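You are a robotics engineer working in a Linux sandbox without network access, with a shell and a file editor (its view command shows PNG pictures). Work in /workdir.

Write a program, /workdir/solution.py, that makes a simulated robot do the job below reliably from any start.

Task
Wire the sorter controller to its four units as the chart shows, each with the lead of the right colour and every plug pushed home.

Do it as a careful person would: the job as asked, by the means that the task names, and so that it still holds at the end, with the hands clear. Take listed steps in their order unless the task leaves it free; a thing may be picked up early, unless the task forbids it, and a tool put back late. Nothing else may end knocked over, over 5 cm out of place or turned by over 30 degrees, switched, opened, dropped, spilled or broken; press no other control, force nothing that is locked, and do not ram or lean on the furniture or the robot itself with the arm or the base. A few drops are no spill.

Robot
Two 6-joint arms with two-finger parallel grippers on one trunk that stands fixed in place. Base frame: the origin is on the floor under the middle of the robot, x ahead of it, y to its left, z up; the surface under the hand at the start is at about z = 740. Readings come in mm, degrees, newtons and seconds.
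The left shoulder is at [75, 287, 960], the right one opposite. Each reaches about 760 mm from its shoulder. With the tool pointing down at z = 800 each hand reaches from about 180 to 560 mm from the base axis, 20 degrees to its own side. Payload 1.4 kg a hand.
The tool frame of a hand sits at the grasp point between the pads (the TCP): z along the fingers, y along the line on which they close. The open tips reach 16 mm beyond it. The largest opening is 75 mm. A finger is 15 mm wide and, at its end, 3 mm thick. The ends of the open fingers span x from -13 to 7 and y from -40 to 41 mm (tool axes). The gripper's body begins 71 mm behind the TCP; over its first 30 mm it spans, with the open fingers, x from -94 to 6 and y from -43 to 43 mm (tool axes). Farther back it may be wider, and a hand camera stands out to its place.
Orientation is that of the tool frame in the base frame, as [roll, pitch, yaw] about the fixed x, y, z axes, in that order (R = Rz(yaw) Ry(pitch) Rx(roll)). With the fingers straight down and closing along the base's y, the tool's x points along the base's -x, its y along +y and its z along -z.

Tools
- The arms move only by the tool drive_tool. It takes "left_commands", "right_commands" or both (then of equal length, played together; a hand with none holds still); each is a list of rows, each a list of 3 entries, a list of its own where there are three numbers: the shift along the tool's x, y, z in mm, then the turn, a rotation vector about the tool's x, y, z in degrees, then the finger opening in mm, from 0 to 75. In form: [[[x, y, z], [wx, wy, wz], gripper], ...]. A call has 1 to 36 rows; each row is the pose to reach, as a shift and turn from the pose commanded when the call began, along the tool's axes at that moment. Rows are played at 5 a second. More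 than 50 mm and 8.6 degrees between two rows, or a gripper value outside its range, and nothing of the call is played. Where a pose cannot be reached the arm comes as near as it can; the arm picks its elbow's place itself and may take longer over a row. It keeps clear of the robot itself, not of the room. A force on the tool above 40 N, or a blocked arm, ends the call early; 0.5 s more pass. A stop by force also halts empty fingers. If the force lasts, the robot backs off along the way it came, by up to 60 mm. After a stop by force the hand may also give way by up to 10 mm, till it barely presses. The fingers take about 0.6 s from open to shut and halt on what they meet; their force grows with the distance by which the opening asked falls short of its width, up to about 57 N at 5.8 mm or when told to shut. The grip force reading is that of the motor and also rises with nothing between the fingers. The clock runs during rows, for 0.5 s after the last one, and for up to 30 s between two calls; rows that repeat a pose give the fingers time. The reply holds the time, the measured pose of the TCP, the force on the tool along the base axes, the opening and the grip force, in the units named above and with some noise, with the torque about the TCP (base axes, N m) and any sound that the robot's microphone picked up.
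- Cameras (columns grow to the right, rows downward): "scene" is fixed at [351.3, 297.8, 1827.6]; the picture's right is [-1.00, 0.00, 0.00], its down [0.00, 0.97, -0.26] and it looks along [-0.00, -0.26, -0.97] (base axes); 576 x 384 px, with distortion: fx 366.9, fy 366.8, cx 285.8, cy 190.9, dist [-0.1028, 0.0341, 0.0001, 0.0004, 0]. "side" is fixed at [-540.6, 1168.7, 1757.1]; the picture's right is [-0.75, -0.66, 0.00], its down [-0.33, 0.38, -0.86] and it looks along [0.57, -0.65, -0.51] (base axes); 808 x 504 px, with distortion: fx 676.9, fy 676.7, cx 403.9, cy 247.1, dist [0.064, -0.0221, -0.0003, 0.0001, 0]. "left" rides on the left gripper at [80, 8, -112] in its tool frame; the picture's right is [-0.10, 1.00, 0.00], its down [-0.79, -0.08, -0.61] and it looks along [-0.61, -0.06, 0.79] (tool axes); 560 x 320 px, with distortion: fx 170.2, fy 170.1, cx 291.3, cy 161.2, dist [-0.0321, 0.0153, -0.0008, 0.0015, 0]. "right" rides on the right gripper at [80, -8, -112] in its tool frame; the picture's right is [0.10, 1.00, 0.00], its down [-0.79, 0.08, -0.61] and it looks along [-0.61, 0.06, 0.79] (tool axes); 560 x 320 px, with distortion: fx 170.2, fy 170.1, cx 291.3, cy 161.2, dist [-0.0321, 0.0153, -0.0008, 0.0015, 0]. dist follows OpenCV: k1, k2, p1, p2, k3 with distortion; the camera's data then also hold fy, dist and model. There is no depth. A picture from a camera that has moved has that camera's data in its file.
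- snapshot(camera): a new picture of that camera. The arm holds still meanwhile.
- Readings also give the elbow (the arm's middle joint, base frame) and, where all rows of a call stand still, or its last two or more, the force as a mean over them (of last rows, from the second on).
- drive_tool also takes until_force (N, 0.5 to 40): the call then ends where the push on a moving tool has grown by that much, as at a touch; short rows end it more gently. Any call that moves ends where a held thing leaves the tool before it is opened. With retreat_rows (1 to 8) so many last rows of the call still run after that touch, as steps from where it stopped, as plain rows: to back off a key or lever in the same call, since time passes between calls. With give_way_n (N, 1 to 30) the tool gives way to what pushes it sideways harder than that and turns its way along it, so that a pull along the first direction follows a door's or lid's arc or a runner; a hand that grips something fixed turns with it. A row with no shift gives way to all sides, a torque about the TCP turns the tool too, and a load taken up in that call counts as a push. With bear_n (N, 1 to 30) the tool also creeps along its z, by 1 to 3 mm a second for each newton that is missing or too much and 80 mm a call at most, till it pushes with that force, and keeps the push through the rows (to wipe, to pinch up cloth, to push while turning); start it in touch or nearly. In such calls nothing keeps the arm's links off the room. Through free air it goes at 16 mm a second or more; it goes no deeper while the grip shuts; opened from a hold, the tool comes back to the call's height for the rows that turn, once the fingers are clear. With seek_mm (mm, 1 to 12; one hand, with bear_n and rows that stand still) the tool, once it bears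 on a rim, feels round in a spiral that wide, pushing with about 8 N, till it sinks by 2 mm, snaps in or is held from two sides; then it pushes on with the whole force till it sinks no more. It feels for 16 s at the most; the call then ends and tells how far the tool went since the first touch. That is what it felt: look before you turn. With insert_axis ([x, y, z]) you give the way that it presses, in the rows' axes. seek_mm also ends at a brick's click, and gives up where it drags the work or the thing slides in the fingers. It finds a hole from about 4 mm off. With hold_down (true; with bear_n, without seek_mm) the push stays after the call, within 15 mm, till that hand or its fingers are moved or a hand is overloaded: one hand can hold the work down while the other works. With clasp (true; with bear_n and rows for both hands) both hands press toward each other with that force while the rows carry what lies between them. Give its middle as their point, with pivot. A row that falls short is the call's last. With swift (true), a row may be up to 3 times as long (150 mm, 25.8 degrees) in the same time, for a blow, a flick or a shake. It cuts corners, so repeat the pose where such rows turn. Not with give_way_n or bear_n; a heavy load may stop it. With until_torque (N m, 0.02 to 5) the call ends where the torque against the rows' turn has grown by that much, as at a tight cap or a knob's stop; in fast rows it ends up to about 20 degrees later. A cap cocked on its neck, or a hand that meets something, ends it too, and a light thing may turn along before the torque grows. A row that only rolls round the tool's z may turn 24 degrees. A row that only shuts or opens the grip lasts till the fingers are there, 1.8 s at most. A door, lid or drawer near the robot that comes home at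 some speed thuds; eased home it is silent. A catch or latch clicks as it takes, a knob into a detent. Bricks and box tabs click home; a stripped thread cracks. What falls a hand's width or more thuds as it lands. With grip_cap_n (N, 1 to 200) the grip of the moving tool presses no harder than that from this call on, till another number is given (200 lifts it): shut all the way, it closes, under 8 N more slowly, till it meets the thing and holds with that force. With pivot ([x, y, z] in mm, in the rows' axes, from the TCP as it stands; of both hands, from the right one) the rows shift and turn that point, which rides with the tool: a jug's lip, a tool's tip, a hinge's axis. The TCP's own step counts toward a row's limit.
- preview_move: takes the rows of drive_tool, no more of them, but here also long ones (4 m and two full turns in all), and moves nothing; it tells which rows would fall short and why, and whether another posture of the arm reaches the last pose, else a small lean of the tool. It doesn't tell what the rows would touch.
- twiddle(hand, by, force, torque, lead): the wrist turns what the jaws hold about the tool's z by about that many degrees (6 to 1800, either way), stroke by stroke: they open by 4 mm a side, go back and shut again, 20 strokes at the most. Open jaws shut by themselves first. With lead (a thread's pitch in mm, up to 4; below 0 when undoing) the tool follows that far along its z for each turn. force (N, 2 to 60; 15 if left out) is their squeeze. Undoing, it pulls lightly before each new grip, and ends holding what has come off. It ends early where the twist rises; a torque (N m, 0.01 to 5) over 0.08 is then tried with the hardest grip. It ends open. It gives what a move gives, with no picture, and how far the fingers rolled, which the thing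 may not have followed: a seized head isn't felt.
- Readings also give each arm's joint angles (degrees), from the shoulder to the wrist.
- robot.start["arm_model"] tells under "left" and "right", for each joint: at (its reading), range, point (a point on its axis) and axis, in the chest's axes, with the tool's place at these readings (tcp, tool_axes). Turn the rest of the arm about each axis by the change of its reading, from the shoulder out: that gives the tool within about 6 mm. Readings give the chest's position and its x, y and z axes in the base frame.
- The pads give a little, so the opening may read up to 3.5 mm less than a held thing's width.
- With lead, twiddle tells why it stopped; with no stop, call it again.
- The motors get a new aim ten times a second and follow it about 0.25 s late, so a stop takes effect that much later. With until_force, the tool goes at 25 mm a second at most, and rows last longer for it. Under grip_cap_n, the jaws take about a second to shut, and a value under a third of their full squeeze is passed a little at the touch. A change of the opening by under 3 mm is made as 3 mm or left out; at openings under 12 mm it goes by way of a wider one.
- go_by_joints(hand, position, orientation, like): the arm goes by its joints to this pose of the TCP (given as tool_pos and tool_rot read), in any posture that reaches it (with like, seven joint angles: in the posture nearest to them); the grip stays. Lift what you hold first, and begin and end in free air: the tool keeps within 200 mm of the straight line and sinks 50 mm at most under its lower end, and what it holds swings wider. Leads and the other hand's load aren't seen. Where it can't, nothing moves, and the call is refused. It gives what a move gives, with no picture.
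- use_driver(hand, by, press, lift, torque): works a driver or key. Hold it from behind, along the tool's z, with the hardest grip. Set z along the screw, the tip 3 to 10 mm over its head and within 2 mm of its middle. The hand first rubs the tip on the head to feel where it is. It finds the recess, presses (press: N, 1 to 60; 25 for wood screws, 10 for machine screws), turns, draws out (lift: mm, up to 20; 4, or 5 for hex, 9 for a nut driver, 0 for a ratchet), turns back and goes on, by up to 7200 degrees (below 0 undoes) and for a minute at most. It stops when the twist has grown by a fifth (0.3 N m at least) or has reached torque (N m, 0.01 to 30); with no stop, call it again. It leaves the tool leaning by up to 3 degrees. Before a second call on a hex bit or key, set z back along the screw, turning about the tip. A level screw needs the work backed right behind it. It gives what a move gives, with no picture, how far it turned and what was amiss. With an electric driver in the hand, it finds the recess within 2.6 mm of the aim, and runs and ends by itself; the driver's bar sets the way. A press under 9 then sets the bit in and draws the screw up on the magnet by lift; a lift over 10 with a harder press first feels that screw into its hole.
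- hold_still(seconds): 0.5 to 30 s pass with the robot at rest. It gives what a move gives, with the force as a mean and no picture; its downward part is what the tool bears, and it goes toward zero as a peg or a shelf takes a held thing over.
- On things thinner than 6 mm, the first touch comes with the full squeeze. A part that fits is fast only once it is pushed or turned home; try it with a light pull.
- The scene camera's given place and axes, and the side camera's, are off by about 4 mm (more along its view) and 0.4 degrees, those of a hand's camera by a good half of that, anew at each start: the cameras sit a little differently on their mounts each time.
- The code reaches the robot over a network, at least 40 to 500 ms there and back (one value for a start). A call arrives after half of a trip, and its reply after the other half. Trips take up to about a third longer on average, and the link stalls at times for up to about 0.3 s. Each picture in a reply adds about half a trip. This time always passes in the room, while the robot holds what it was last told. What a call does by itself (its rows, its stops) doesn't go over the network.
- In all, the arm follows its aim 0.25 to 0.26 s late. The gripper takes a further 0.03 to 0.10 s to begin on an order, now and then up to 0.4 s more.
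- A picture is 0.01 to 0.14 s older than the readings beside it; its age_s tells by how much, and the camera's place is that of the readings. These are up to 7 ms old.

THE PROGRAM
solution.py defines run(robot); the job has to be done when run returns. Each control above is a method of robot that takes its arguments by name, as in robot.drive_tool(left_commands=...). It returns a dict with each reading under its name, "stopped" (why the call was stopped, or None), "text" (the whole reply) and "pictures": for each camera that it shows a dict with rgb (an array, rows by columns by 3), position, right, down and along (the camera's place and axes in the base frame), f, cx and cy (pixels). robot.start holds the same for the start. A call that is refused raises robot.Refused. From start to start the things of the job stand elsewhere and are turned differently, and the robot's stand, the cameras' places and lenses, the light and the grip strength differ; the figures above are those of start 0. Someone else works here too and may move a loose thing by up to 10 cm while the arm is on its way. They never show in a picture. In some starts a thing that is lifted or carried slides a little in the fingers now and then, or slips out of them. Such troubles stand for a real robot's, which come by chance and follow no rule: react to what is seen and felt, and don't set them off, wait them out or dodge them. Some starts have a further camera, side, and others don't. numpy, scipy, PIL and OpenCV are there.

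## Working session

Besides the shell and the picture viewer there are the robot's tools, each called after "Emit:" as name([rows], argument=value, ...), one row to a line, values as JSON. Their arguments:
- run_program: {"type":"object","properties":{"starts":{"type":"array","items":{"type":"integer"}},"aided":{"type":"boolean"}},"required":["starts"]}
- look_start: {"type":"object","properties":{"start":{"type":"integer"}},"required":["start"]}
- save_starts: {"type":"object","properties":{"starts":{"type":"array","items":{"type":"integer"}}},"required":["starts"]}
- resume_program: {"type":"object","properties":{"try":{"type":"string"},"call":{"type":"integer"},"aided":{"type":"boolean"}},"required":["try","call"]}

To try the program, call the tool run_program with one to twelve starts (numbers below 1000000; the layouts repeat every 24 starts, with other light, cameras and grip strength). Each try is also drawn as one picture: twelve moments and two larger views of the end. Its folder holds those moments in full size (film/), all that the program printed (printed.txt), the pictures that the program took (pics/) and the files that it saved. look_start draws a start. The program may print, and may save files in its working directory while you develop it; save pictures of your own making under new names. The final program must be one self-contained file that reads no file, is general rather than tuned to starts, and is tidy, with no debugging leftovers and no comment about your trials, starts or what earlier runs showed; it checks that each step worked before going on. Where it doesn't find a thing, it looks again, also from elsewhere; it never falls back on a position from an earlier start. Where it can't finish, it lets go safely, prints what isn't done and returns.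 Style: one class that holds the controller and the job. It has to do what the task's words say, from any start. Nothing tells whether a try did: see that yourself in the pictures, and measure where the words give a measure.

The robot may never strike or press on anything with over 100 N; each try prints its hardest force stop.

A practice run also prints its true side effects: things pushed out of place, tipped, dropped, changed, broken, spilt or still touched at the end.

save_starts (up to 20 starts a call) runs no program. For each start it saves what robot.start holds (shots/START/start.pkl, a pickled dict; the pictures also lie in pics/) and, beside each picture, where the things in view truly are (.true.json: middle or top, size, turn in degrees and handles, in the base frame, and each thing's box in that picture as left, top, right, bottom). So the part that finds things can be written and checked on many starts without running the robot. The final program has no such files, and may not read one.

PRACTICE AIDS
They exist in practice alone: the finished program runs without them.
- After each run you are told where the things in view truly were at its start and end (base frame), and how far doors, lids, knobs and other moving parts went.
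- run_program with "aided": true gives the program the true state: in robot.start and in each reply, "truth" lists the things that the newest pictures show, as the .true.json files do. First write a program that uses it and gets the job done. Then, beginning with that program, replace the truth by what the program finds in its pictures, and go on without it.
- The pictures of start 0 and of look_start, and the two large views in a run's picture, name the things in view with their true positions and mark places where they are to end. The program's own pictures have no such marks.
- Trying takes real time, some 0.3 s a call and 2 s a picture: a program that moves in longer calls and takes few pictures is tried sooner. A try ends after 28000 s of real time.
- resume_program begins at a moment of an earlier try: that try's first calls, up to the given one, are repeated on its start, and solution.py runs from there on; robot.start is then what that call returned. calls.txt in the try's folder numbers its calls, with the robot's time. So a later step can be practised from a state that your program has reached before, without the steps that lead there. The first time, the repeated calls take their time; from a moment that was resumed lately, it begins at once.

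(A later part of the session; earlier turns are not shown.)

View /workdir/runs/057_start154/film.png

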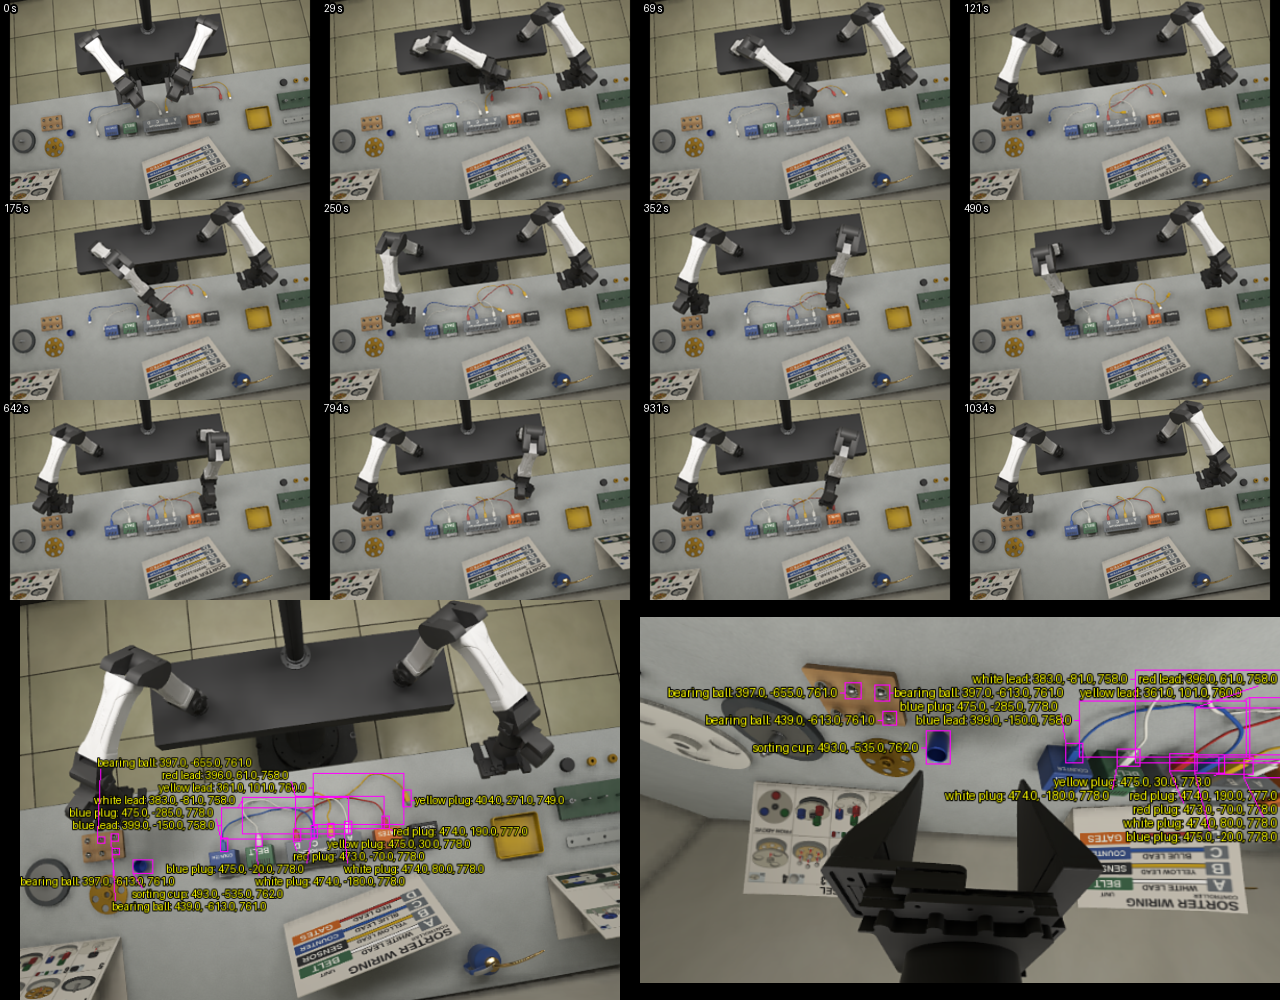

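```bash
cd /workdir && cat src/00_head.py src/80_job.py
```

```text
"""Wires the sorter controller to its four units as the wiring chart shows.

Units are millimetres and degrees; poses are 4 x 4 matrices. The world is the frame of
the row of boxes: its origin lies on the bench under the middle of the controller's
front, x points into the boxes, y to the left and z up. The arms' readings are several
degrees off, so every hand picture is matched to the row and corrects them.
"""
from collections import Counter, defaultdict
from itertools import product
from types import SimpleNamespace

import cv2
import numpy as np
from scipy.linalg import expm
from scipy.spatial.transform import Rotation


class SorterWiring:
    """The controller of both arms and the wiring job."""

    HANDS = ("left", "right")
    CHART = {"white": ("A", "BELT"), "yellow": ("B", "SENSOR"),
             "blue": ("C", "COUNTER"), "red": ("D", "GATES")}
    BENCH_Z = 740.0

    # Boxes: middle along the row, width, depth, height, colour.
    BOXES = ((290.0, 75.6, 57.6, 73.4, "black"), (185.0, 75.6, 57.6, 73.4, "orange"),
             (0.0, 215.8, 65.5, 77.4, "grey"), (-185.0, 75.6, 57.6, 73.4, "green"),
             (-290.0, 75.6, 57.6, 73.4, "blue"))
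    SOCKETS = {"SENSOR": 290.0, "GATES": 185.0, "A": 75.0, "B": 25.0,
               "C": -25.0, "D": -75.0, "BELT": -185.0, "COUNTER": -290.0}
    SOCKET_Z = 37.8
    HUES = {"red": (2, 13), "orange": (24, 11), "yellow": (47, 14),
            "green": (140, 35), "blue": (220, 22)}

    # A plug's frame lies in the middle of its body's front, with x along its pin.
    BODY = np.array([28.0, 16.0, 14.0])
    PIN = {"white": 10.0, "red": 10.0, "yellow": 13.0, "blue": 13.0}
    ROUND = ("white", "red")

    # Corners of a finger in the tool frame, y counted from its pad.
    FINGER = np.array([(7, 0, 16), (7, 2.5, 16), (-6, 0, 15), (-6, 2.5, 15), (6, 7, -11),
                       (6, 24, -48), (6, 24, -66), (6, 0, -66), (-46, 0, -27),
                       (-46, 8, -27), (-80, 0, -66), (-80, 24, -66)], float)
    FINGERTIP = np.array([7.0, 0.0, 16.0])
    HAND_BLOCKS = (((-94, -43, -101), (6, 43, -71)), ((-60, -45, -200), (35, 45, -101)),
                   ((40, -32, -136), (102, 32, -90)))
    TILT = 38.0
    GRIP = np.array([-23.0, 0.0, -6.5])  # of the fingertips, in a plug's frame
    FRONT_GRIP = 14  # so much farther ahead for a plug whose rear lies against another
    BARE_GRIP = 15.45  # the opening reads less than this on a plug alone
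    EDGE_GRIP = ((17.5, 20.5), (18, 40))  # the opening on a plug that stands on an edge, and its roll
    APPROACH = ((25, 95), (18, 42), (6, 18))  # back and up from there
    SWEEP = ((0, 22), (-27, 20), (-27, 4), (5, 4))  # the same, for the way that shoves a lead off the grip
    # Tilts of the hand and slants of its approach; the later ones reach nearer to the robot.
    STANCES = ((38, 1), (38, 0), (31, 0), (22, 0), (12, 0), (3, 0), (-6, 0))
    STAND_OFF = (-42, 0, -7)  # of a plug before its socket
    SAG = ((0, 9, 25, 60, 120, 200), (45, 70, 84, 97, 104, 118))  # a lead's course from a socket: aside, back
    # The way that hangs a lead free and lays it out: x, the share of the way to its unit, z and the hand's tilt.
    HOIST = ((-85, 0, 60, 30), (-70, 0, 300, 80), (-10, 1, 480, 88), (-70, 1, 330, 80), (-65, 0, 90, 38))
    CARRY_HEIGHT = 72.0
    FREE_HEIGHT = 112.0
    ROBOT_FRONT = (162.0, 905.0)  # x and top of the robot's own frame, in the base frame
    # The hand stays out of the bench behind the row and beyond its ends, where other things stand.
    KEEP_OUT = (((95, -350, 0), (400, 350, 400)), ((-20, 508, 0), (400, 900, 36)),
                ((-20, -900, 0), (400, -512, 50)), ((-200, -900, 0), (0, -580, 50)))
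    SEARCH = [(x, y) for x in (-150, 20) for y in (-400, -260, -128, 0, 128, 260, 400)]
    HOME = 1.2  # a plug that stands out farther than this is not home
    SNUG = 0.65  # beyond this it gets one more push at the end
    MOST_FAILURES = 10
    MOST_PUSHES = 8
    MOST_LAYINGS = 3
    MOST_STEPS = 60

    # How far each joint trails its command: with the way it turns, and regardless of it.
    FRICTION = np.array([0.22, 0.65, 0.45, 0.42, 0.38, 0.24])
    STIFFNESS = np.array([80.0, 80, 80, 10, 10, 10])  # N m for each radian
    MOST_GIVE = 43.0  # if the hand is bent farther from its command, the arm counts as blocked
    DROOP = np.array([-0.08, -0.12, -0.05, 0.0, -0.05, -0.06])

    def __init__(self, robot):
        self.robot = robot
        self.reading = robot.start
        self.row = np.eye(4)
        self.arms = {hand: self.new_arm(hand) for hand in self.HANDS}
        self.loose = {colour: [] for colour in self.CHART}
        self.seated = {}  # how far the plug in each filled socket stands out
        self.latched = set()  # the sockets that were heard to snap
        self.waits_for = {}  # for whose sake a socket was emptied again
        self.failures, self.misses, self.shifts = Counter(), Counter(), Counter()
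        self.rescues, self.layings, self.pushes = Counter(), Counter(), Counter()
        self.tried_at = {socket: [] for socket in self.SOCKETS}  # where its plug lay at earlier tries
        self.pushed_from = {socket: [] for socket in self.SOCKETS}  # how far it stood out before each push
        self.heard = set()

    # ------------------------------------------------------------------ handling plugs

    def holds_plug(self, hand):
        return 11.0 < self.reading[hand + "_width"] < 17.5

    def let_go(self, hand, opening=28.0):
        """Opens the fingers and draws the hand back and up."""
        self.set_fingers(hand, opening, grip_cap_n=200)
        x = self.tip(hand)[0]
        self.move(hand, self.pose((-4 if x > -120 else 4, 0, 22)) @ self.tool(hand), *self.way_up(hand), step=16)

    def hover(self, hand, pose, opening):
        """Takes the empty hand to a pose in free air; one that was parked gets its bearings there."""
        was_parked = self.arms[hand].parked
        self.travel(hand, pose, opening)
        if was_parked:
            self.look(hand)

    def pick(self, plug, grasp):
        """Takes a plug from the bench; gives its pose in the tool frame, or None."""
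        hand, views = grasp.hand, []
        self.hover(hand, self.grasp_path(plug.pose, grasp)[0], grasp.opening)
        for station, step in ((1, 24), (2, 8)):
            self.move(hand, self.grasp_path(plug.pose, grasp)[station], step=step)
            views.append(self.look(hand))
            fits = (self.follow_plug(views[-1], plug) or station == 2) and self.fit_fingers(plug, grasp)
            if not fits or self.ease(hand, self.grasp_pose(plug.pose, grasp)) < -20:
                return None
            self.arms[hand].opening = grasp.opening
        if not self.grip_alone(plug, grasp, views):
            self.let_go(hand, grasp.opening)
            return None
        view = self.look(hand)
        grip = np.linalg.inv(self.tool(hand)) @ plug.pose
        squared = self.pose(self.apply(grip, (-19, 0, 0)) * (1, 0, 1)) @ np.diag([-1.0, 1, -1, 1])
        pitch = np.degrees(np.arctan2(-grip[2, 0], -grip[0, 0]))
        return self.measure_grip(view, squared @ self.pose(pitch=pitch) @ self.pose((19, 0, 0)), ())

    def grip_alone(self, plug, grasp, views):
        """Shuts the fingers on a plug, in one way after another until they hold it squarely and with nothing else."""
        def width():
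            return self.reading[hand + "_width"]

        hand = grasp.hand
        miss = self.come_down(plug.pose, grasp)
        if miss[2] < 5:
            self.close_on(plug.pose, grasp, miss)
        if self.EDGE_GRIP[0][0] < width() < self.EDGE_GRIP[0][1]:
            self.grip_on_edge(plug, grasp, views)
        if width() > self.BARE_GRIP:  # a lead is under the fingers or between them
            self.set_fingers(hand, grasp.opening)
            self.sweep(plug, grasp)
            self.close_on(plug.pose, grasp, self.come_down(plug.pose, grasp))
        if width() > self.BARE_GRIP:  # it lies alongside; the fingers can shut above it
            self.set_fingers(hand, grasp.opening)
            grasp.lift = 6
            self.close_on(plug.pose, grasp, self.come_down(plug.pose, grasp))
        return self.holds_plug(hand) and width() < self.BARE_GRIP

    def grip_on_edge(self, plug, grasp, views):
        """Shuts rolled fingers on a plug that its lead holds on an edge; the pictures tell which way it is rolled."""
        hand, yaw = grasp.hand, self.angles(plug.pose)[0]
        roll = np.interp(self.reading[hand + "_width"], *self.EDGE_GRIP)
        middle = self.on_plane(views[0], self.pixels(views[0], self.apply(plug.pose, [(-14, 0, 0)])), 10.0)[0][0]
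        poses = [self.pose(middle, yaw, 0, way * roll) @ self.pose((14, 0, 0)) for way in (-1, 1)]
        pose = max(poses, key=lambda pose: sum(self.refine(view, pose)[1] for view in views))
        rolled = self.new_grasp(hand=hand, tilt=grasp.tilt, opening=24, roll=np.clip(self.angles(pose)[2], -20, 20))
        tool = self.grasp_pose(pose, rolled)
        room = min(self.clearance(tool, rolled.opening) - 2, self.elbow_room(tool, rolled.opening, plug))
        log(self.robot.n, "   edge", round(self.angles(pose)[2]), "%.1f %.1f" % (room, self.ease(hand, tool)), *["%.2f" % self.refine(view, p)[1] for p in poses for view in views])  # dbg
        if room > 1 and self.ease(hand, tool) > -5:
            self.set_fingers(hand, rolled.opening)
            self.close_on(pose, rolled, self.come_down(pose, rolled))
            if self.reading[hand + "_width"] < self.BARE_GRIP:
                plug.pose = pose

    def come_down(self, pose, grasp):
        """Goes the last of the way to the grip on a plug; gives by how much the fingertips miss it."""
        self.move(grasp.hand, self.grasp_pose(pose, grasp), step=4.5)
        self.look(grasp.hand)
        miss = self.apply(np.linalg.inv(pose), self.tip(grasp.hand)) - self.GRIP
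        log(self.robot.n, "   miss", f1(miss), self.reading[grasp.hand + "_wrist_force"])  # dbg
        return miss - (grasp.ahead, grasp.aside, grasp.lift)

    def sweep(self, plug, grasp):
        """Shoves a lead that lies across a plug back from the grip, if there is room for that."""
        path = [self.grasp_pose(plug.pose, grasp, back, up) for back, up in self.SWEEP]
        room = min(min(self.clearance(pose, grasp.opening), self.elbow_room(pose, grasp.opening, plug))
                   for pose in path)
        log(self.robot.n, "   sweep %.1f" % room)  # dbg
        if room > 1.5:
            self.move(grasp.hand, *path, step=6)
            grasp.crossed = False

    def close_on(self, pose, grasp, miss):
        """Makes up for a miss and shuts the fingers on a plug, unless they are too high for it."""
        def touches():
            return self.reading[hand + "_wrist_force"][2] > 6

        hand = grasp.hand
        for _ in range(2):
            if abs(miss[0]) > 3.5 or abs(miss[1]) > 4 or (miss[2] > 2.5 and not touches()):
                miss = self.come_down(pose, grasp)
        if touches():
            self.move(hand, self.tool(hand))
        if miss[2] < (3 if grasp.lift else 6.5):
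            self.set_fingers(hand, 0.0, grip_cap_n=200)
            log(self.robot.n, "   shut", self.reading[hand + "_width"], self.reading[hand + "_grasp_force"])  # dbg

    def measure_grip(self, view, grip, slips=((0, 2.5), (0, -2.5), (-12, 0), (-6, 0), (6, 0), (12, -1), (18, -2))):
        """Where the held plug sits in the tool frame; it may have slipped from its grip by a pitch and a rise."""
        def fitted(start, spread):
            found = self.fit(view, self.plug_edges, np.linalg.inv(view.on_tool) @ start, np.diag(spread) ** 2,
                             (2.5, 2, 1.5), np.ones_like(view.free))
            return view.on_tool @ found.pose, found.agree

        def merit(fit):
            slip = np.linalg.inv(grip) @ fit[0]
            odds = 0.03 * abs(self.angles(slip)[1]) + 0.05 * abs(slip[2, 3]) + 0.5 * max(0, slip[2, 3] - 2)
            return np.log(self.cross_edges(view, fit[0]) + 0.025).sum() + fit[1] - odds

        fits = [fitted(grip @ self.pose((0, y, 0)), (0.01, 0.01, 0.01, 0.3, 1.2, 0.5)) for y in (0, -2.2, 2.2)]
        best = max(fits, key=lambda fit: fit[1] + 0.05 * (fit is fits[0]))
        grip = grip @ self.pose((0, (np.linalg.inv(grip) @ best[0])[1, 3], 0))
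        fits = [fitted(grip, (0.01, 0.035, 0.01, 1.0, 0.7, 1.2))]
        fits += [fitted(grip @ self.pose((0, 0, rise), 0, pitch), (0.01, 0.06, 0.01, 0.7, 0.7, 1.2))
                 for pitch, rise in slips]
        found, agree = max(fits, key=lambda fit: merit(fit) + 0.25 * (fit is fits[0]))
        D = np.linalg.inv(grip) @ found; log(self.robot.n, "   grip", f1(D[:3, 3]), f1(self.angles(D)), "%.2f" % agree, "tip", f1(self.apply(np.linalg.inv(found), self.FINGERTIP)), "row %.2f" % view.match.agree); self.robot.note("grip", view.pose @ np.linalg.inv(view.on_tool) @ found)  # dbg
        return found if agree > 0.5 else grip

    def cross_edges(self, view, grip):
        """The contrast at the three edges of a held plug that tell its pitch."""
        contrasts = []
        for x, z, across in ((-0.4, 6.6, (1, 3, 5)), (-27.6, 6.6, (4, 5, 6)), (-27.6, -6.6, (4, 5, 6))):
            edge = self.grid([x], np.sort(np.outer((-1, 1), across), None), [z])
            pixels = self.project(view, self.apply(np.linalg.inv(view.on_tool) @ grip, edge))
            normal = 0.8 * self.unit(pixels[-1] - pixels[0])[::-1] * (-1, 1)
            sides = [self.sample(view.tone, pixels + way * normal, cv2.INTER_CUBIC) for way in (1, -1)]
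            contrasts.append(np.linalg.norm(np.mean(sides[0] - sides[1], axis=0)))
        return np.array(contrasts)

    def draw_out(self, hand, grip):
        """The pose, nose down and as far back as can be, in which a held plug is out from under a lead."""
        pose = self.tool(hand) @ grip
        nose, (yaw, pitch, _) = self.apply(pose, (13, 0, 2)), self.angles(pose)
        for back in (45, 35, 25, 15, 0):
            pose = self.pose(nose, yaw) @ self.pose((-back, 0, 0), 0, min(pitch, -16)) @ self.pose((-13, 0, 0))
            tool = pose @ np.linalg.inv(grip)
            if self.ease(hand, tool) > -5 and self.clearance(tool, 15) > 4:
                return [pose]
        return []

    def carry(self, hand, grip, place, crossed=False):
        """Takes the held plug over the others to a pose; tells whether it got there."""
        for _ in range(3):
            stations = [self.tool(hand) @ grip] + (self.draw_out(hand, grip) if crossed else [])
            x, y, z = stations[-1][:3, 3]
            back = min(x - 12, -55) if x > -100 else x + 6
            height = self.CARRY_HEIGHT if abs(y - place[1, 3]) > 15 else max(place[2, 3], 30) + 5
            stations.append(self.pose((back - x, 0, max(0, 30 - z))) @ stations[-1])
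            stations.append(self.pose((0, 0, height - stations[-1][2, 3])) @ stations[-1])
            stations.append(self.pose((min(0, -65 - place[0, 3]), 0, height - place[2, 3])) @ place)
< truncated lines 259-343 >
...grees(np.arctan2(-aside, back)), min(pinch.yaw, 0) - 10, max(pinch.yaw, 0) + 10)
            end = self.hand_pose((spot[0, 3] - back, spot[1, 3] + aside, 10), yaw, 12)
            self.move(hand, self.pose((-15, 0, 10)) @ pinch.pose, end, step=12)
            plug.pose = spot
        self.let_go(hand, pinch.opening)
        return pinched

    def holds_lead(self, hand, colour):
        """Whether the shut fingers hold a single lead, and no lead of another colour runs out of them."""
        view, tool = self.look(hand), self.tool(hand)
        x, y, z = self.tip(hand)
        ahead = self.pose((x, y, max(z, 0) + 2.5), np.degrees(np.arctan2(-tool[0, 1], tool[1, 1])))
        pixels = self.pixels(view, self.apply(ahead, self.grid((5, 8, 11), np.arange(-3, 3.1, 1.0), [0])))
        shares = {other: self.sample(view.colours[other], pixels).mean() for other in self.CHART}
        log(self.robot.n, "   pinched", {c: round(float(v), 2) for c, v in shares.items()})  # dbg
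        return 0.8 < self.reading[hand + "_width"] < 4.8 and max(shares.values()) <= max(shares[colour], 0.15)

    # ------------------------------------------------------------------ plugging in

    def pin_place(self, hand, pin, socket):
        """Where the pin's end is, from the middle of the socket's mouth."""
        return (np.linalg.inv(self.socket_pose(socket)) @ self.tool(hand) @ pin)[:3, 3]

    def press_pin(self, hand, pin, socket, places, pushes):
        poses = [self.socket_pose(socket, *place) @ np.linalg.inv(pin) for place in places]
        return self.press(hand, poses, pushes, pin[:3, 3])

    def feel_for_socket(self, hand, pin, socket, height, side):
        """Rubs the pin to and fro over the box's face toward a height; tells whether the socket caught it."""
        x, _, z = self.pin_place(hand, pin, socket)
        sweep = side * np.r_[8 * np.sin(np.arange(1, 18) * np.pi / 4), 11, 13, 13]
        heights = np.interp(np.arange(len(sweep)), (1, 14), (z, height))
        self.press_pin(hand, pin, socket, np.c_[np.full(len(sweep), x), sweep, heights], np.full(len(sweep), 2.5))
        log(self.robot.n, "   feel", height, f1((x, _, z)), f1(self.pin_place(hand, pin, socket)))  # dbg
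        return abs(self.pin_place(hand, pin, socket)[1]) < 3.8

    def push(self, hand, pin, socket, force):
        """One straight push, or pull, that rises to a force and falls off again; tells whether nothing stopped it."""
        shares = np.array([0.15, 0.45, 0.75, 1, 1, 0.65, 0.3, 0.1])
        ahead = np.outer(np.minimum(1.4 * np.arange(len(shares)), 4), (np.sign(force), 0, 0))
        went_on = self.press_pin(hand, pin, socket, self.pin_place(hand, pin, socket) + ahead, shares * force)
        log(self.robot.n, "   push", force, 0, f1(self.pin_place(hand, pin, socket)), self.heard)  # dbg
        return went_on

    def push_home(self, hand, pin, socket, forces=(22, 27), entered=False):
        """Pushes a plug in, harder each time, until it snaps; tells whether it has entered its socket."""
        start = self.pin_place(hand, pin, socket)[0]
        self.heard.discard("snap")
        for force in forces:
            if not self.push(hand, pin, socket, force):
                self.push(hand, pin, socket, 16)
            if "snap" in self.heard:
                self.latched.add(socket)
                return True
            if not entered and self.pin_place(hand, pin, socket)[0] < start + 1.8:
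                return False
        return True

    def leave_seated(self, hand, pin, socket):
        """Takes the push off a plug, lets go and looks how it sits."""
        self.press(hand, [self.tool(hand)] * 2, (0, 0), pin[:3, 3])
        self.let_go(hand)
        self.seated[socket] = 0.0 if socket in self.latched else self.seated.get(socket, 3.0)
        self.inspect(self.SOCKETS[socket] + (40 if hand == "left" else -40))

    def insert(self, hand, grip, socket):
        """Brings the held plug into its socket; gives its pin's pose in the tool frame, or None."""
        for _ in range(2):
            if self.arms[hand].adrift:
                self.resync(hand)
            grip[:] = self.measure_grip(self.look(hand), grip)
            pin = grip @ self.pose((self.PIN[self.colour_of(socket)], 0, 0))
            if not self.suits(hand, grip, socket):
                return None
            self.move(hand, self.socket_pose(socket, -7) @ np.linalg.inv(pin), step=7)
            trim = (self.pin_place(hand, pin, socket) - (-7, 0, 0)) * 0.6
            log(self.robot.n, "   trim", f1(trim))  # dbg
            if np.abs(trim).max() > 8:  # a lead holds the hand back
                self.draw_back(hand, grip, socket)
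                return None
            self.look(hand)
            self.move(hand, self.socket_pose(socket, *(-trim + (1, 0, 0))) @ np.linalg.inv(pin), step=2.5)
            for number, height in enumerate((0, 2.5, -2.5, 5, -5)):
                caught = self.feel_for_socket(hand, pin, socket, height, (-1) ** number)
                if caught and self.push_home(hand, pin, socket):
                    return pin
                if not self.holds_plug(hand) or self.arms[hand].adrift:
                    break
            self.draw_back(hand, grip, socket)
        return None

    def draw_back(self, hand, grip, socket):
        """Draws the held plug straight back from its socket."""
        places = (self.socket_pose(socket, self.STAND_OFF[0]), self.socket_pose(socket, *self.STAND_OFF))
        self.move(hand, *[place @ np.linalg.inv(grip) for place in places], step=7)

    def take_seated(self, socket, tilt, onward=()):
        """Grips the plug in a socket; gives the hand and the plug's pose in the tool frame, or None for that."""
        pose = self.socket_pose(socket, -max(0.0, self.seated[socket]))
        grasp = self.new_grasp(hand=self.best_hand(self.seat_pose(socket), *onward)[0], tilt=tilt)
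        self.hover(grasp.hand, self.grasp_pose(pose, grasp, 25, 80), grasp.opening)
        self.move(grasp.hand, self.grasp_pose(pose, grasp, 8, 20), step=16)
        self.look(grasp.hand)
        self.close_on(pose, grasp, self.come_down(pose, grasp))
        if self.holds_plug(grasp.hand):
            return grasp.hand, np.linalg.inv(self.tool(grasp.hand)) @ pose
        self.let_go(grasp.hand, grasp.opening)
        return grasp.hand, None

    def push_again(self, socket):
        """Pushes home a plug that stands out of its socket; a fresh, flatter grip frees it and pushes harder."""
        log(self.robot.n, "== push again", socket, self.reading["t"])  # dbg
        hand, grip = self.take_seated(socket, self.TILT + 10)
        if grip is None:
            self.inspect(self.SOCKETS[socket])
            return
        pin = grip @ self.pose((self.PIN[self.colour_of(socket)], 0, 0))
        self.push_home(hand, pin, socket, (22, 27, 31), entered=True)
        self.leave_seated(hand, pin, socket)

    def unplug(self, socket, onward=()):
        """Takes a plug out again and lays it aside, by way of the given poses of the tool."""
        log(self.robot.n, "== unplug", socket, self.reading["t"])  # dbg
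        hand, grip = self.take_seated(socket, self.TILT, onward)
        if grip is not None:
            pin = grip @ self.pose((self.PIN[self.colour_of(socket)], 0, 0))
            for force in (14, 21, 28):
                if not self.push(hand, pin, socket, -force) or self.pin_place(hand, pin, socket)[0] < -4:
                    break
            self.draw_back(hand, grip, socket)
            plug = SimpleNamespace(colour=self.colour_of(socket), pose=self.tool(hand) @ grip)
            if self.holds_plug(hand) and plug.pose[0, 3] < -20:
                if onward and not self.move(hand, *onward, step=16):
                    self.move(hand, onward[-1], step=16)
                self.put_down(hand, grip, plug, socket, crossed=not onward)
            else:
                self.let_go(hand)
        self.heard.discard("pop")
        self.latched.discard(socket)
        self.inspect(self.SOCKETS[socket])

    # ------------------------------------------------------------------ the job

    def lay_afresh(self, socket):
        """Gets back a plug that is lost or tangled: lifts the other end until the lead hangs free, and lays it out."""
        end, outer = self.other_end(socket), self.CHART[self.colour_of(socket)][1]
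        if end not in self.seated or self.layings[outer] >= self.MOST_LAYINGS:
            return False
        self.layings[outer] += 1
        self.failures[socket] = 0
        shift = self.SOCKETS[outer] - self.SOCKETS[end]
        self.unplug(end, [self.hand_pose((x, self.SOCKETS[end] + share * shift, z), 0, tilt)
                          for x, share, z, tilt in self.HOIST])
        return True

    def rescue(self, socket, plug):
        """Gets at a plug that cannot be taken, by its lead or by unplugging another one; tells whether it helped."""
        self.misses[socket] = 0
        self.rescues[socket] += 1
        if self.rescues[socket] % 5 == 0 and self.lay_afresh(socket):
            return True
        above = min(self.seated, key=lambda other: self.lane_gap(other, plug.pose), default=None)
        if self.rescues[socket] % 2 == 0 and above and self.lane_gap(above, plug.pose) < 45:
            self.waits_for[above] = socket
            self.unplug(above)
            return above not in self.seated and self.rescues[socket] < 5
        return self.haul(plug, socket) and self.rescues[socket] < 3

    def handle(self, socket, plug, plug_in):
        """One try at bringing a plug into its socket, or out of the way; tells whether the job got further."""
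        log(self.robot.n, "== connect" if plug_in else "== shift", socket, self.reading["t"])  # dbg
        grasp = self.plan_grasp(plug, socket)
        self.tried_at[socket].append(plug.pose[:2, 3].copy())
        if grasp is None or self.misses[socket] + grasp.crossed >= 3:
            return self.rescue(socket, plug)
        log(self.robot.n, "pick", vars(grasp), "%.2f" % self.crossed(plug))  # dbg
        hand, grip = grasp.hand, self.pick(plug, grasp)
        if grip is None:
            return False
        if grasp.lift or grasp.ahead or not (plug_in and self.suits(hand, grip, socket)):
            self.put_down(hand, grip, plug, socket, grasp.crossed)
            return not plug_in or grasp.tilt < 30 or grasp.ahead > 0
        arrived = self.carry(hand, grip, self.socket_pose(socket, *self.STAND_OFF), grasp.crossed)
        pin = self.insert(hand, grip, socket) if arrived else None
        if pin is not None:
            self.loose[plug.colour] = [other for other in self.loose[plug.colour] if other is not plug]
            self.leave_seated(hand, pin, socket)
        elif self.holds_plug(hand):
            self.misses[socket] += 1
            plug.pose = self.socket_pose(socket)
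            self.put_down(hand, grip, plug, socket, crossed=True)
        else:
            self.release(hand, grip, plug)
        return socket in self.seated

    def fill_next(self):
        """Looks at the plug that is next, and handles the one that is next after that look."""
        planned = self.next_step()[0]
        socket, plug_in, plug = planned, True, self.locate(planned)
        if plug is not None:
            socket, plug_in = self.next_step()
            plug = plug if socket == planned else self.locate(socket)
        self.shifts[socket] += not plug_in
        if plug is None:
            self.failures[socket] += 3
            self.inspect(self.SOCKETS[socket])
            if self.failures[socket] > 5 and socket not in self.seated:
                self.lay_afresh(socket)
        elif not self.handle(socket, plug, plug_in):
            self.failures[socket] += 1
            self.misses[socket] += 1

    def inspect_row(self):
        self.inspect(*sorted((260, 210, 20, -20, -210, -260), reverse=self.arms["right"].parked))
        self.heard.discard("pop")

    def is_home(self, socket):
        return socket in self.latched and self.seated.get(socket, np.inf) <= self.HOME

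    def reseat(self, socket):
        """Pushes once more on a plug that is not home; takes it out if the pushes get it no further."""
        gaps = self.pushed_from[socket]
        gaps.append(self.seated[socket])
        self.pushes[socket] += 1
        if socket not in self.latched and len(gaps) > 2 and gaps[-2] - gaps[-1] < 0.8:
            gaps.clear()
            self.unplug(socket)
        else:
            self.push_again(socket)

    def find_bench(self):
        """Finds the row of boxes and looks along it at the leads; tells whether it was found."""
        for camera in [camera for camera in ("scene", "side", "scene") if camera in self.robot.start["pictures"]]:
            row, score = self.find_row(camera)
            log(self.robot.n, "row", camera, f1(row[:3, 3]), "%.2f" % score)  # dbg
            if score > 0.8:
                self.row = row
                views = [self.view_from(self.view_pose(-90, y), self.HANDS[y < 0]) for y in (370, 100, -100, -370)]
                if any(view.placed for view in views):
                    return True
            for hand in self.HANDS:
                self.park(hand)
        return False

    def fill_sockets(self):
        """Works until a look along the whole row shows every plug home, or nothing is left to try."""
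        inspected = False
        for _ in range(self.MOST_STEPS):
            proud = [socket for socket in self.seated
                     if not self.is_home(socket) and self.pushes[socket] < self.MOST_PUSHES]
            if "pop" in self.heard or not (proud or self.open_sockets() or inspected):
                self.inspect_row()
                inspected = True
                continue
            if proud:
                self.reseat(proud[0])
            elif self.open_sockets():
                self.fill_next()
            else:
                return
            inspected = False

    def firm_up(self):
        """Pushes once more on the plugs that a lead may have drawn out a little; tells whether there were any."""
        doubtful = [socket for socket, gap in self.seated.items() if gap > self.SNUG]
        for socket in doubtful:
            if socket in self.seated:
                self.push_again(socket)
        return bool(doubtful)

    def wire(self):
        try:
            if self.find_bench():
                self.fill_sockets()
                if self.firm_up():
                    self.fill_sockets()
            for hand in self.HANDS:
                self.park(hand)
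        except self.robot.Refused as refusal:
            print("A move was refused:", refusal)
            for hand in self.HANDS:
                self.let_go(hand)
        undone = [socket for socket in self.SOCKETS if not self.is_home(socket)]
        print("Not plugged home: " + ", ".join(undone) if undone else "All eight plugs are home.")
        log("END", self.reading["t"], undone, self.failures, self.shifts)  # dbg
```

```bash
cd /workdir && head -5 runs/057_start154/calls.txt | cut -c1-300; echo; sed -n '300,620p' runs/057_start154/calls.txt | cut -c1-110 | head -60
```

```text
1 0.2 s snapshot
2 3.5 s drive_tool
3 6.0 s drive_tool
4 6.2 s snapshot
5 10.9 s drive_tool

300 519.2 s snapshot
301 521.6 s drive_tool
302 524.0 s drive_tool
303 524.2 s snapshot
304 526.6 s drive_tool
305 528.1 s drive_tool
306 528.3 s snapshot
307 530.5 s drive_tool
308 530.7 s snapshot
309 533.6 s drive_tool
310 533.8 s snapshot
311 535.5 s drive_tool
312 535.7 s snapshot
313 537.0 s drive_tool
314 538.5 s drive_tool
315 538.7 s snapshot
316 543.9 s drive_tool
317 544.1 s snapshot
318 546.6 s drive_tool
319 546.8 s snapshot
320 549.3 s drive_tool
321 554.1 s drive_tool
322 557.4 s drive_tool
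323 558.5 s drive_tool
324 560.0 s drive_tool
325 562.1 s drive_tool
326 563.6 s drive_tool
327 563.8 s snapshot
328 569.6 s drive_tool
329 569.8 s snapshot
330 575.5 s drive_tool
331 577.0 s drive_tool
332 577.2 s snapshot
333 580.8 s drive_tool
334 584.9 s drive_tool
335 585.1 s snapshot
336 590.9 s drive_tool
337 592.4 s drive_tool
338 592.6 s snapshot
339 595.6 s drive_tool
340 595.8 s snapshot
341 599.8 s drive_tool
342 600.0 s snapshot
343 601.7 s drive_tool
344 601.9 s snapshot
345 610.0 s drive_tool
346 610.2 s snapshot
347 611.9 s drive_tool
348 613.4 s drive_tool
349 615.9 s drive_tool
350 617.4 s drive_tool
351 617.6 s snapshot
352 620.4 s drive_tool
353 621.9 s drive_tool
354 622.1 s snapshot
355 624.6 s drive_tool
356 624.8 s snapshot
357 627.9 s drive_tool
358 628.1 s snapshot
359 629.7 s drive_tool
```

```bash
cd /workdir && sed -n '160,255p' src/80_job.py; ls runs/057_start154/pics | grep png | sed -n '100,230p' | tr '\n' ' '; cat show.py
```

```text
            height = self.CARRY_HEIGHT if abs(y - place[1, 3]) > 15 else max(place[2, 3], 30) + 5
            stations.append(self.pose((back - x, 0, max(0, 30 - z))) @ stations[-1])
            stations.append(self.pose((0, 0, height - stations[-1][2, 3])) @ stations[-1])
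            stations.append(self.pose((min(0, -65 - place[0, 3]), 0, height - place[2, 3])) @ place)
            went_on = self.move(hand, *[station @ np.linalg.inv(grip) for station in (*stations[1:], place)], step=18)
            if went_on or not self.holds_plug(hand) or self.tip(hand)[2] > 20:
                break
        return self.holds_plug(hand) and np.linalg.norm((self.tool(hand) @ grip - place)[:3, 3]) < 60

    def put_down(self, hand, grip, plug, socket, crossed=False):
        """Lays the held plug on a clear place, to be taken afresh."""
        tilt = np.degrees(np.arctan2(grip[2, 0], -grip[2, 2]))
        low_tilt = np.clip(tilt, 20, 42)
        spot = self.free_spot(plug, socket, hand, low_tilt) @ self.pose(pitch=low_tilt - tilt)
        lowest = np.vstack([self.grid(*zip(*self.body_solid())), self.apply(np.linalg.inv(grip), self.FINGERTIP)])
        spot[2, 3] += 1 - self.apply(spot, lowest)[:, 2].min()
        log(self.robot.n, "put down", f1(spot[:3, 3]), round(tilt))  # dbg
        if self.carry(hand, grip, self.pose((0, 0, 14)) @ spot, crossed):
            self.look(hand)
            self.move(hand, spot @ np.linalg.inv(grip), step=6)
        self.release(hand, grip, plug)

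    def release(self, hand, grip, plug):
        """Lets go, and expects the plug on the bench below the hand."""
        plug.pose = self.pose((*(self.tool(hand) @ grip)[:2, 3], 7))
        self.let_go(hand, 30.0)

    def plan_pinch(self, plug, socket):
        """A way to pinch a plug's lead: the hand, its pose and opening and the length up to the plug; or None."""
        view, course, options = plug.view, self.trace(plug), []
        shown = np.convolve(course[:, 3], np.ones(5) / 5, "same")
        ways = self.grid((0, -20, 20, -35, 35, -50, 50), (25, 5, 40), (0, -12, 12, -24, 24), (28, 21, 16))
        penalties = np.abs(ways - (0, 25, 0, 28)) @ (1, 1, 5, 2)
        patch = self.grid(np.arange(-12, 13, 3.0), np.arange(-20, 21, 2.0), [0])
        for number, (x, y, heading, _) in enumerate(course):
            around = self.apply(self.pose((x, y, 3), heading), patch)
            crowd = self.sample(view.others[plug.colour], self.pixels(view, around)).mean()
            cost = 4 * number + 1500 * crowd + 100 * (1 - shown[number])
            if number > 2 and shown[number] > 0.35 and crowd < 0.06 + 0.04 * self.rescues[socket] and x > -205:
                options += [(cost + penalty, number, *way) for penalty, way in zip(penalties, ways)]
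        for _, number, skew, tilt, roll, opening in sorted(options):
            x, y, heading, _ = course[number]
            pose = self.hand_pose((x, y, 0), heading + skew, tilt, roll)
            rooms = (self.clearance(self.pose((0, 0, up)) @ pose, opening) for up in (0, 30, 60))
            if all(room > 3.5 for room in rooms) and self.elbow_room(pose, opening, None) > 3:
                hand, ease = self.best_hand(pose)
                if ease > 0:
                    log(self.robot.n, "haul", hand, number, f1(course[number]), skew, tilt, roll, opening)  # dbg
                    return SimpleNamespace(hand=hand, pose=pose, yaw=heading, opening=opening, length=46 + 6 * number)
        log(self.robot.n, "no haul", f1(shown))  # dbg
        return None

    def aim_pinch(self, pinch, plug):
        """Moves a pinch along the first line of sight until it meets the lead in a second picture."""
        view, seen = self.look(pinch.hand), self.apply(pinch.pose, self.FINGERTIP) + (0, 0, 2.5)
        sight = plug.view.pose[:3, 3] - seen
        shifts = np.outer(np.arange(-8, 40, 0.5), sight / sight[2])
        shown = self.sample(view.colours[plug.colour], self.pixels(view, seen + shifts))
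        shown = np.convolve(shown, np.bartlett(13) / 6, "same")
        x, y, z = shifts[np.argmax(shown - 0.008 * np.abs(shifts[:, 2]))]
        pose = self.pose((x, y, max(0, z - 8))) @ pinch.pose
        log(self.robot.n, "   aim", f1((x, y, z)), "%.2f %.1f" % (shown.max(), self.clearance(pose, pinch.opening)))  # dbg
        if self.clearance(pose, pinch.opening) > 1 and self.ease(pinch.hand, pose) > -5:
            pinch.pose = pose

    def haul(self, plug, socket):
        """Draws a plug that the fingers cannot get at to a clear place by its lead."""
        pinch = self.plan_pinch(plug, socket)
        if pinch is None:
            return False
        hand, spot = pinch.hand, self.pose((-20, 0, 0)) @ self.free_spot(plug, socket, pinch.hand, 25)
        self.hover(hand, self.pose((0, 0, self.FREE_HEIGHT)) @ pinch.pose, pinch.opening)
        self.move(hand, self.pose((0, 0, 45)) @ pinch.pose, step=16)
        self.aim_pinch(pinch, plug)
        for up, step in ((18, 10), (0, 4)):
            self.move(hand, self.pose((0, 0, up)) @ pinch.pose, step=step)
            self.look(hand)
        for depth in (3, 5, 8):
            self.arms[hand].opening = 13.0
            self.move(hand, self.pose((0, 0, -depth)) @ pinch.pose, step=2)
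            self.set_fingers(hand, 0.0, grip_cap_n=20)
            log(self.robot.n, "   pinch", self.reading[hand + "_width"], f1(self.tip(hand)), self.reading[hand + "_wrist_force"])  # dbg
            if self.reading[hand + "_width"] > 2:
                break
        pinched = self.holds_lead(hand, plug.colour)
        if pinched:
            back = min(pinch.length, spot[0, 3] + 145)
            aside = np.sqrt(pinch.length ** 2 - back ** 2) * np.sign(self.tip(hand)[1] - plug.pose[1, 3])
            yaw = np.clip(np.degrees(np.arctan2(-aside, back)), min(pinch.yaw, 0) - 10, max(pinch.yaw, 0) + 10)
            end = self.hand_pose((spot[0, 3] - back, spot[1, 3] + aside, 10), yaw, 12)
            self.move(hand, self.pose((-15, 0, 10)) @ pinch.pose, end, step=12)
            plug.pose = spot
        self.let_go(hand, pinch.opening)
        return pinched

    def holds_lead(self, hand, colour):
304_right.png 306_right.png 310_right.png 312_right.png 314_right.png 316_right.png 319_right.png 321_right.png 331_right.png 334_right.png 336_right.png 344_right.png 347_left.png 350_left.png 352_left.png 354_left.png 356_left.png 359_left.png 361_left.png 364_left.png 372_left.png 374_left.png 378_left.png 381_left.png 384_left.png 386_left.png 388_left.png 390_left.png 393_left.png 398_left.png 401_left.png 403_left.png 405_left.png 407_left.png 410_left.png 412_left.png 418_left.png 420_left.png 423_left.png 425_left.png 427_left.png 429_left.png 431_left.png 434_left.png 436_left.png 442_left.png 445_left.png 447_left.png 449_left.png 452_left.png 457_left.png 460_left.png 462_left.png 465_left.png 468_left.png 470_left.png 475_left.png 478_left.png 480_left.png 482_left.png 485_left.png 487_left.png 493_left.png 495_left.png 498_left.png 500_left.png 502_left.png 505_left.png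 507_left.png 512_left.png 515_left.png 517_left.png 519_left.png 523_left.png 528_left.png 531_left.png 533_left.png 535_left.png 538_left.png 540_left.png 545_left.png 548_left.png 551_left.png 553_left.png 557_left.png 561_left.png 563_left.png 565_left.png 567_left.png 572_left.png 575_left.png 577_left.png 579_left.png 583_left.png 588_left.png 591_left.png 593_left.png 598_left.png 603_left.png 605_left.png 608_left.png 611_left.png 613_left.png 617_left.png 621_left.png 623_left.png 625_left.png 630_left.png 633_left.png 635_left.png 637_left.png 641_left.png 643_left.png 646_left.png 649_left.png 651_left.png 653_left.png 661_left.png 663_left.png 665_left.png 667_left.png 670_right.png 672_right.png 674_right.png """show.py RUN n1 n2 ... : crops of the hand pictures of a recorded run"""
from dev import *
from montage import mont
import sys
def crop(o,n,K=3,box=(75,215,200,380)):
    c,p=list(o['pictures'].items())[0]; im=p['rgb'][...,::-1]
    if c in('left','right'): im=im[::-1,::-1]
    if box: im=im[box[0]:box[1],box[2]:box[3]]
    im=cv2.resize(np.uint8(255*(im/255.)**.8),None,fx=K,fy=K,interpolation=cv2.INTER_CUBIC); cv2.putText(im,f'{n}{c[0]}',(3,16),0,.6,(255,0,255),2); return im
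if __name__=='__main__':
    R=records(sys.argv[1]); full='f' in sys.argv; ns=[int(a) for a in sys.argv[2:] if a!='f']
    near=lambda n:next(k for k in range(n,0,-1) if R[k][0]=='snapshot')
    ims=[crop(R[near(n)][2],near(n),1,None) if full else crop(R[near(n)][2],near(n),2.5,(100,240,190,370)) for n in ns]
    cv2.imwrite('/workdir/v/a.png',mont(ims,min(len(ims),3 if full else 4)))
```

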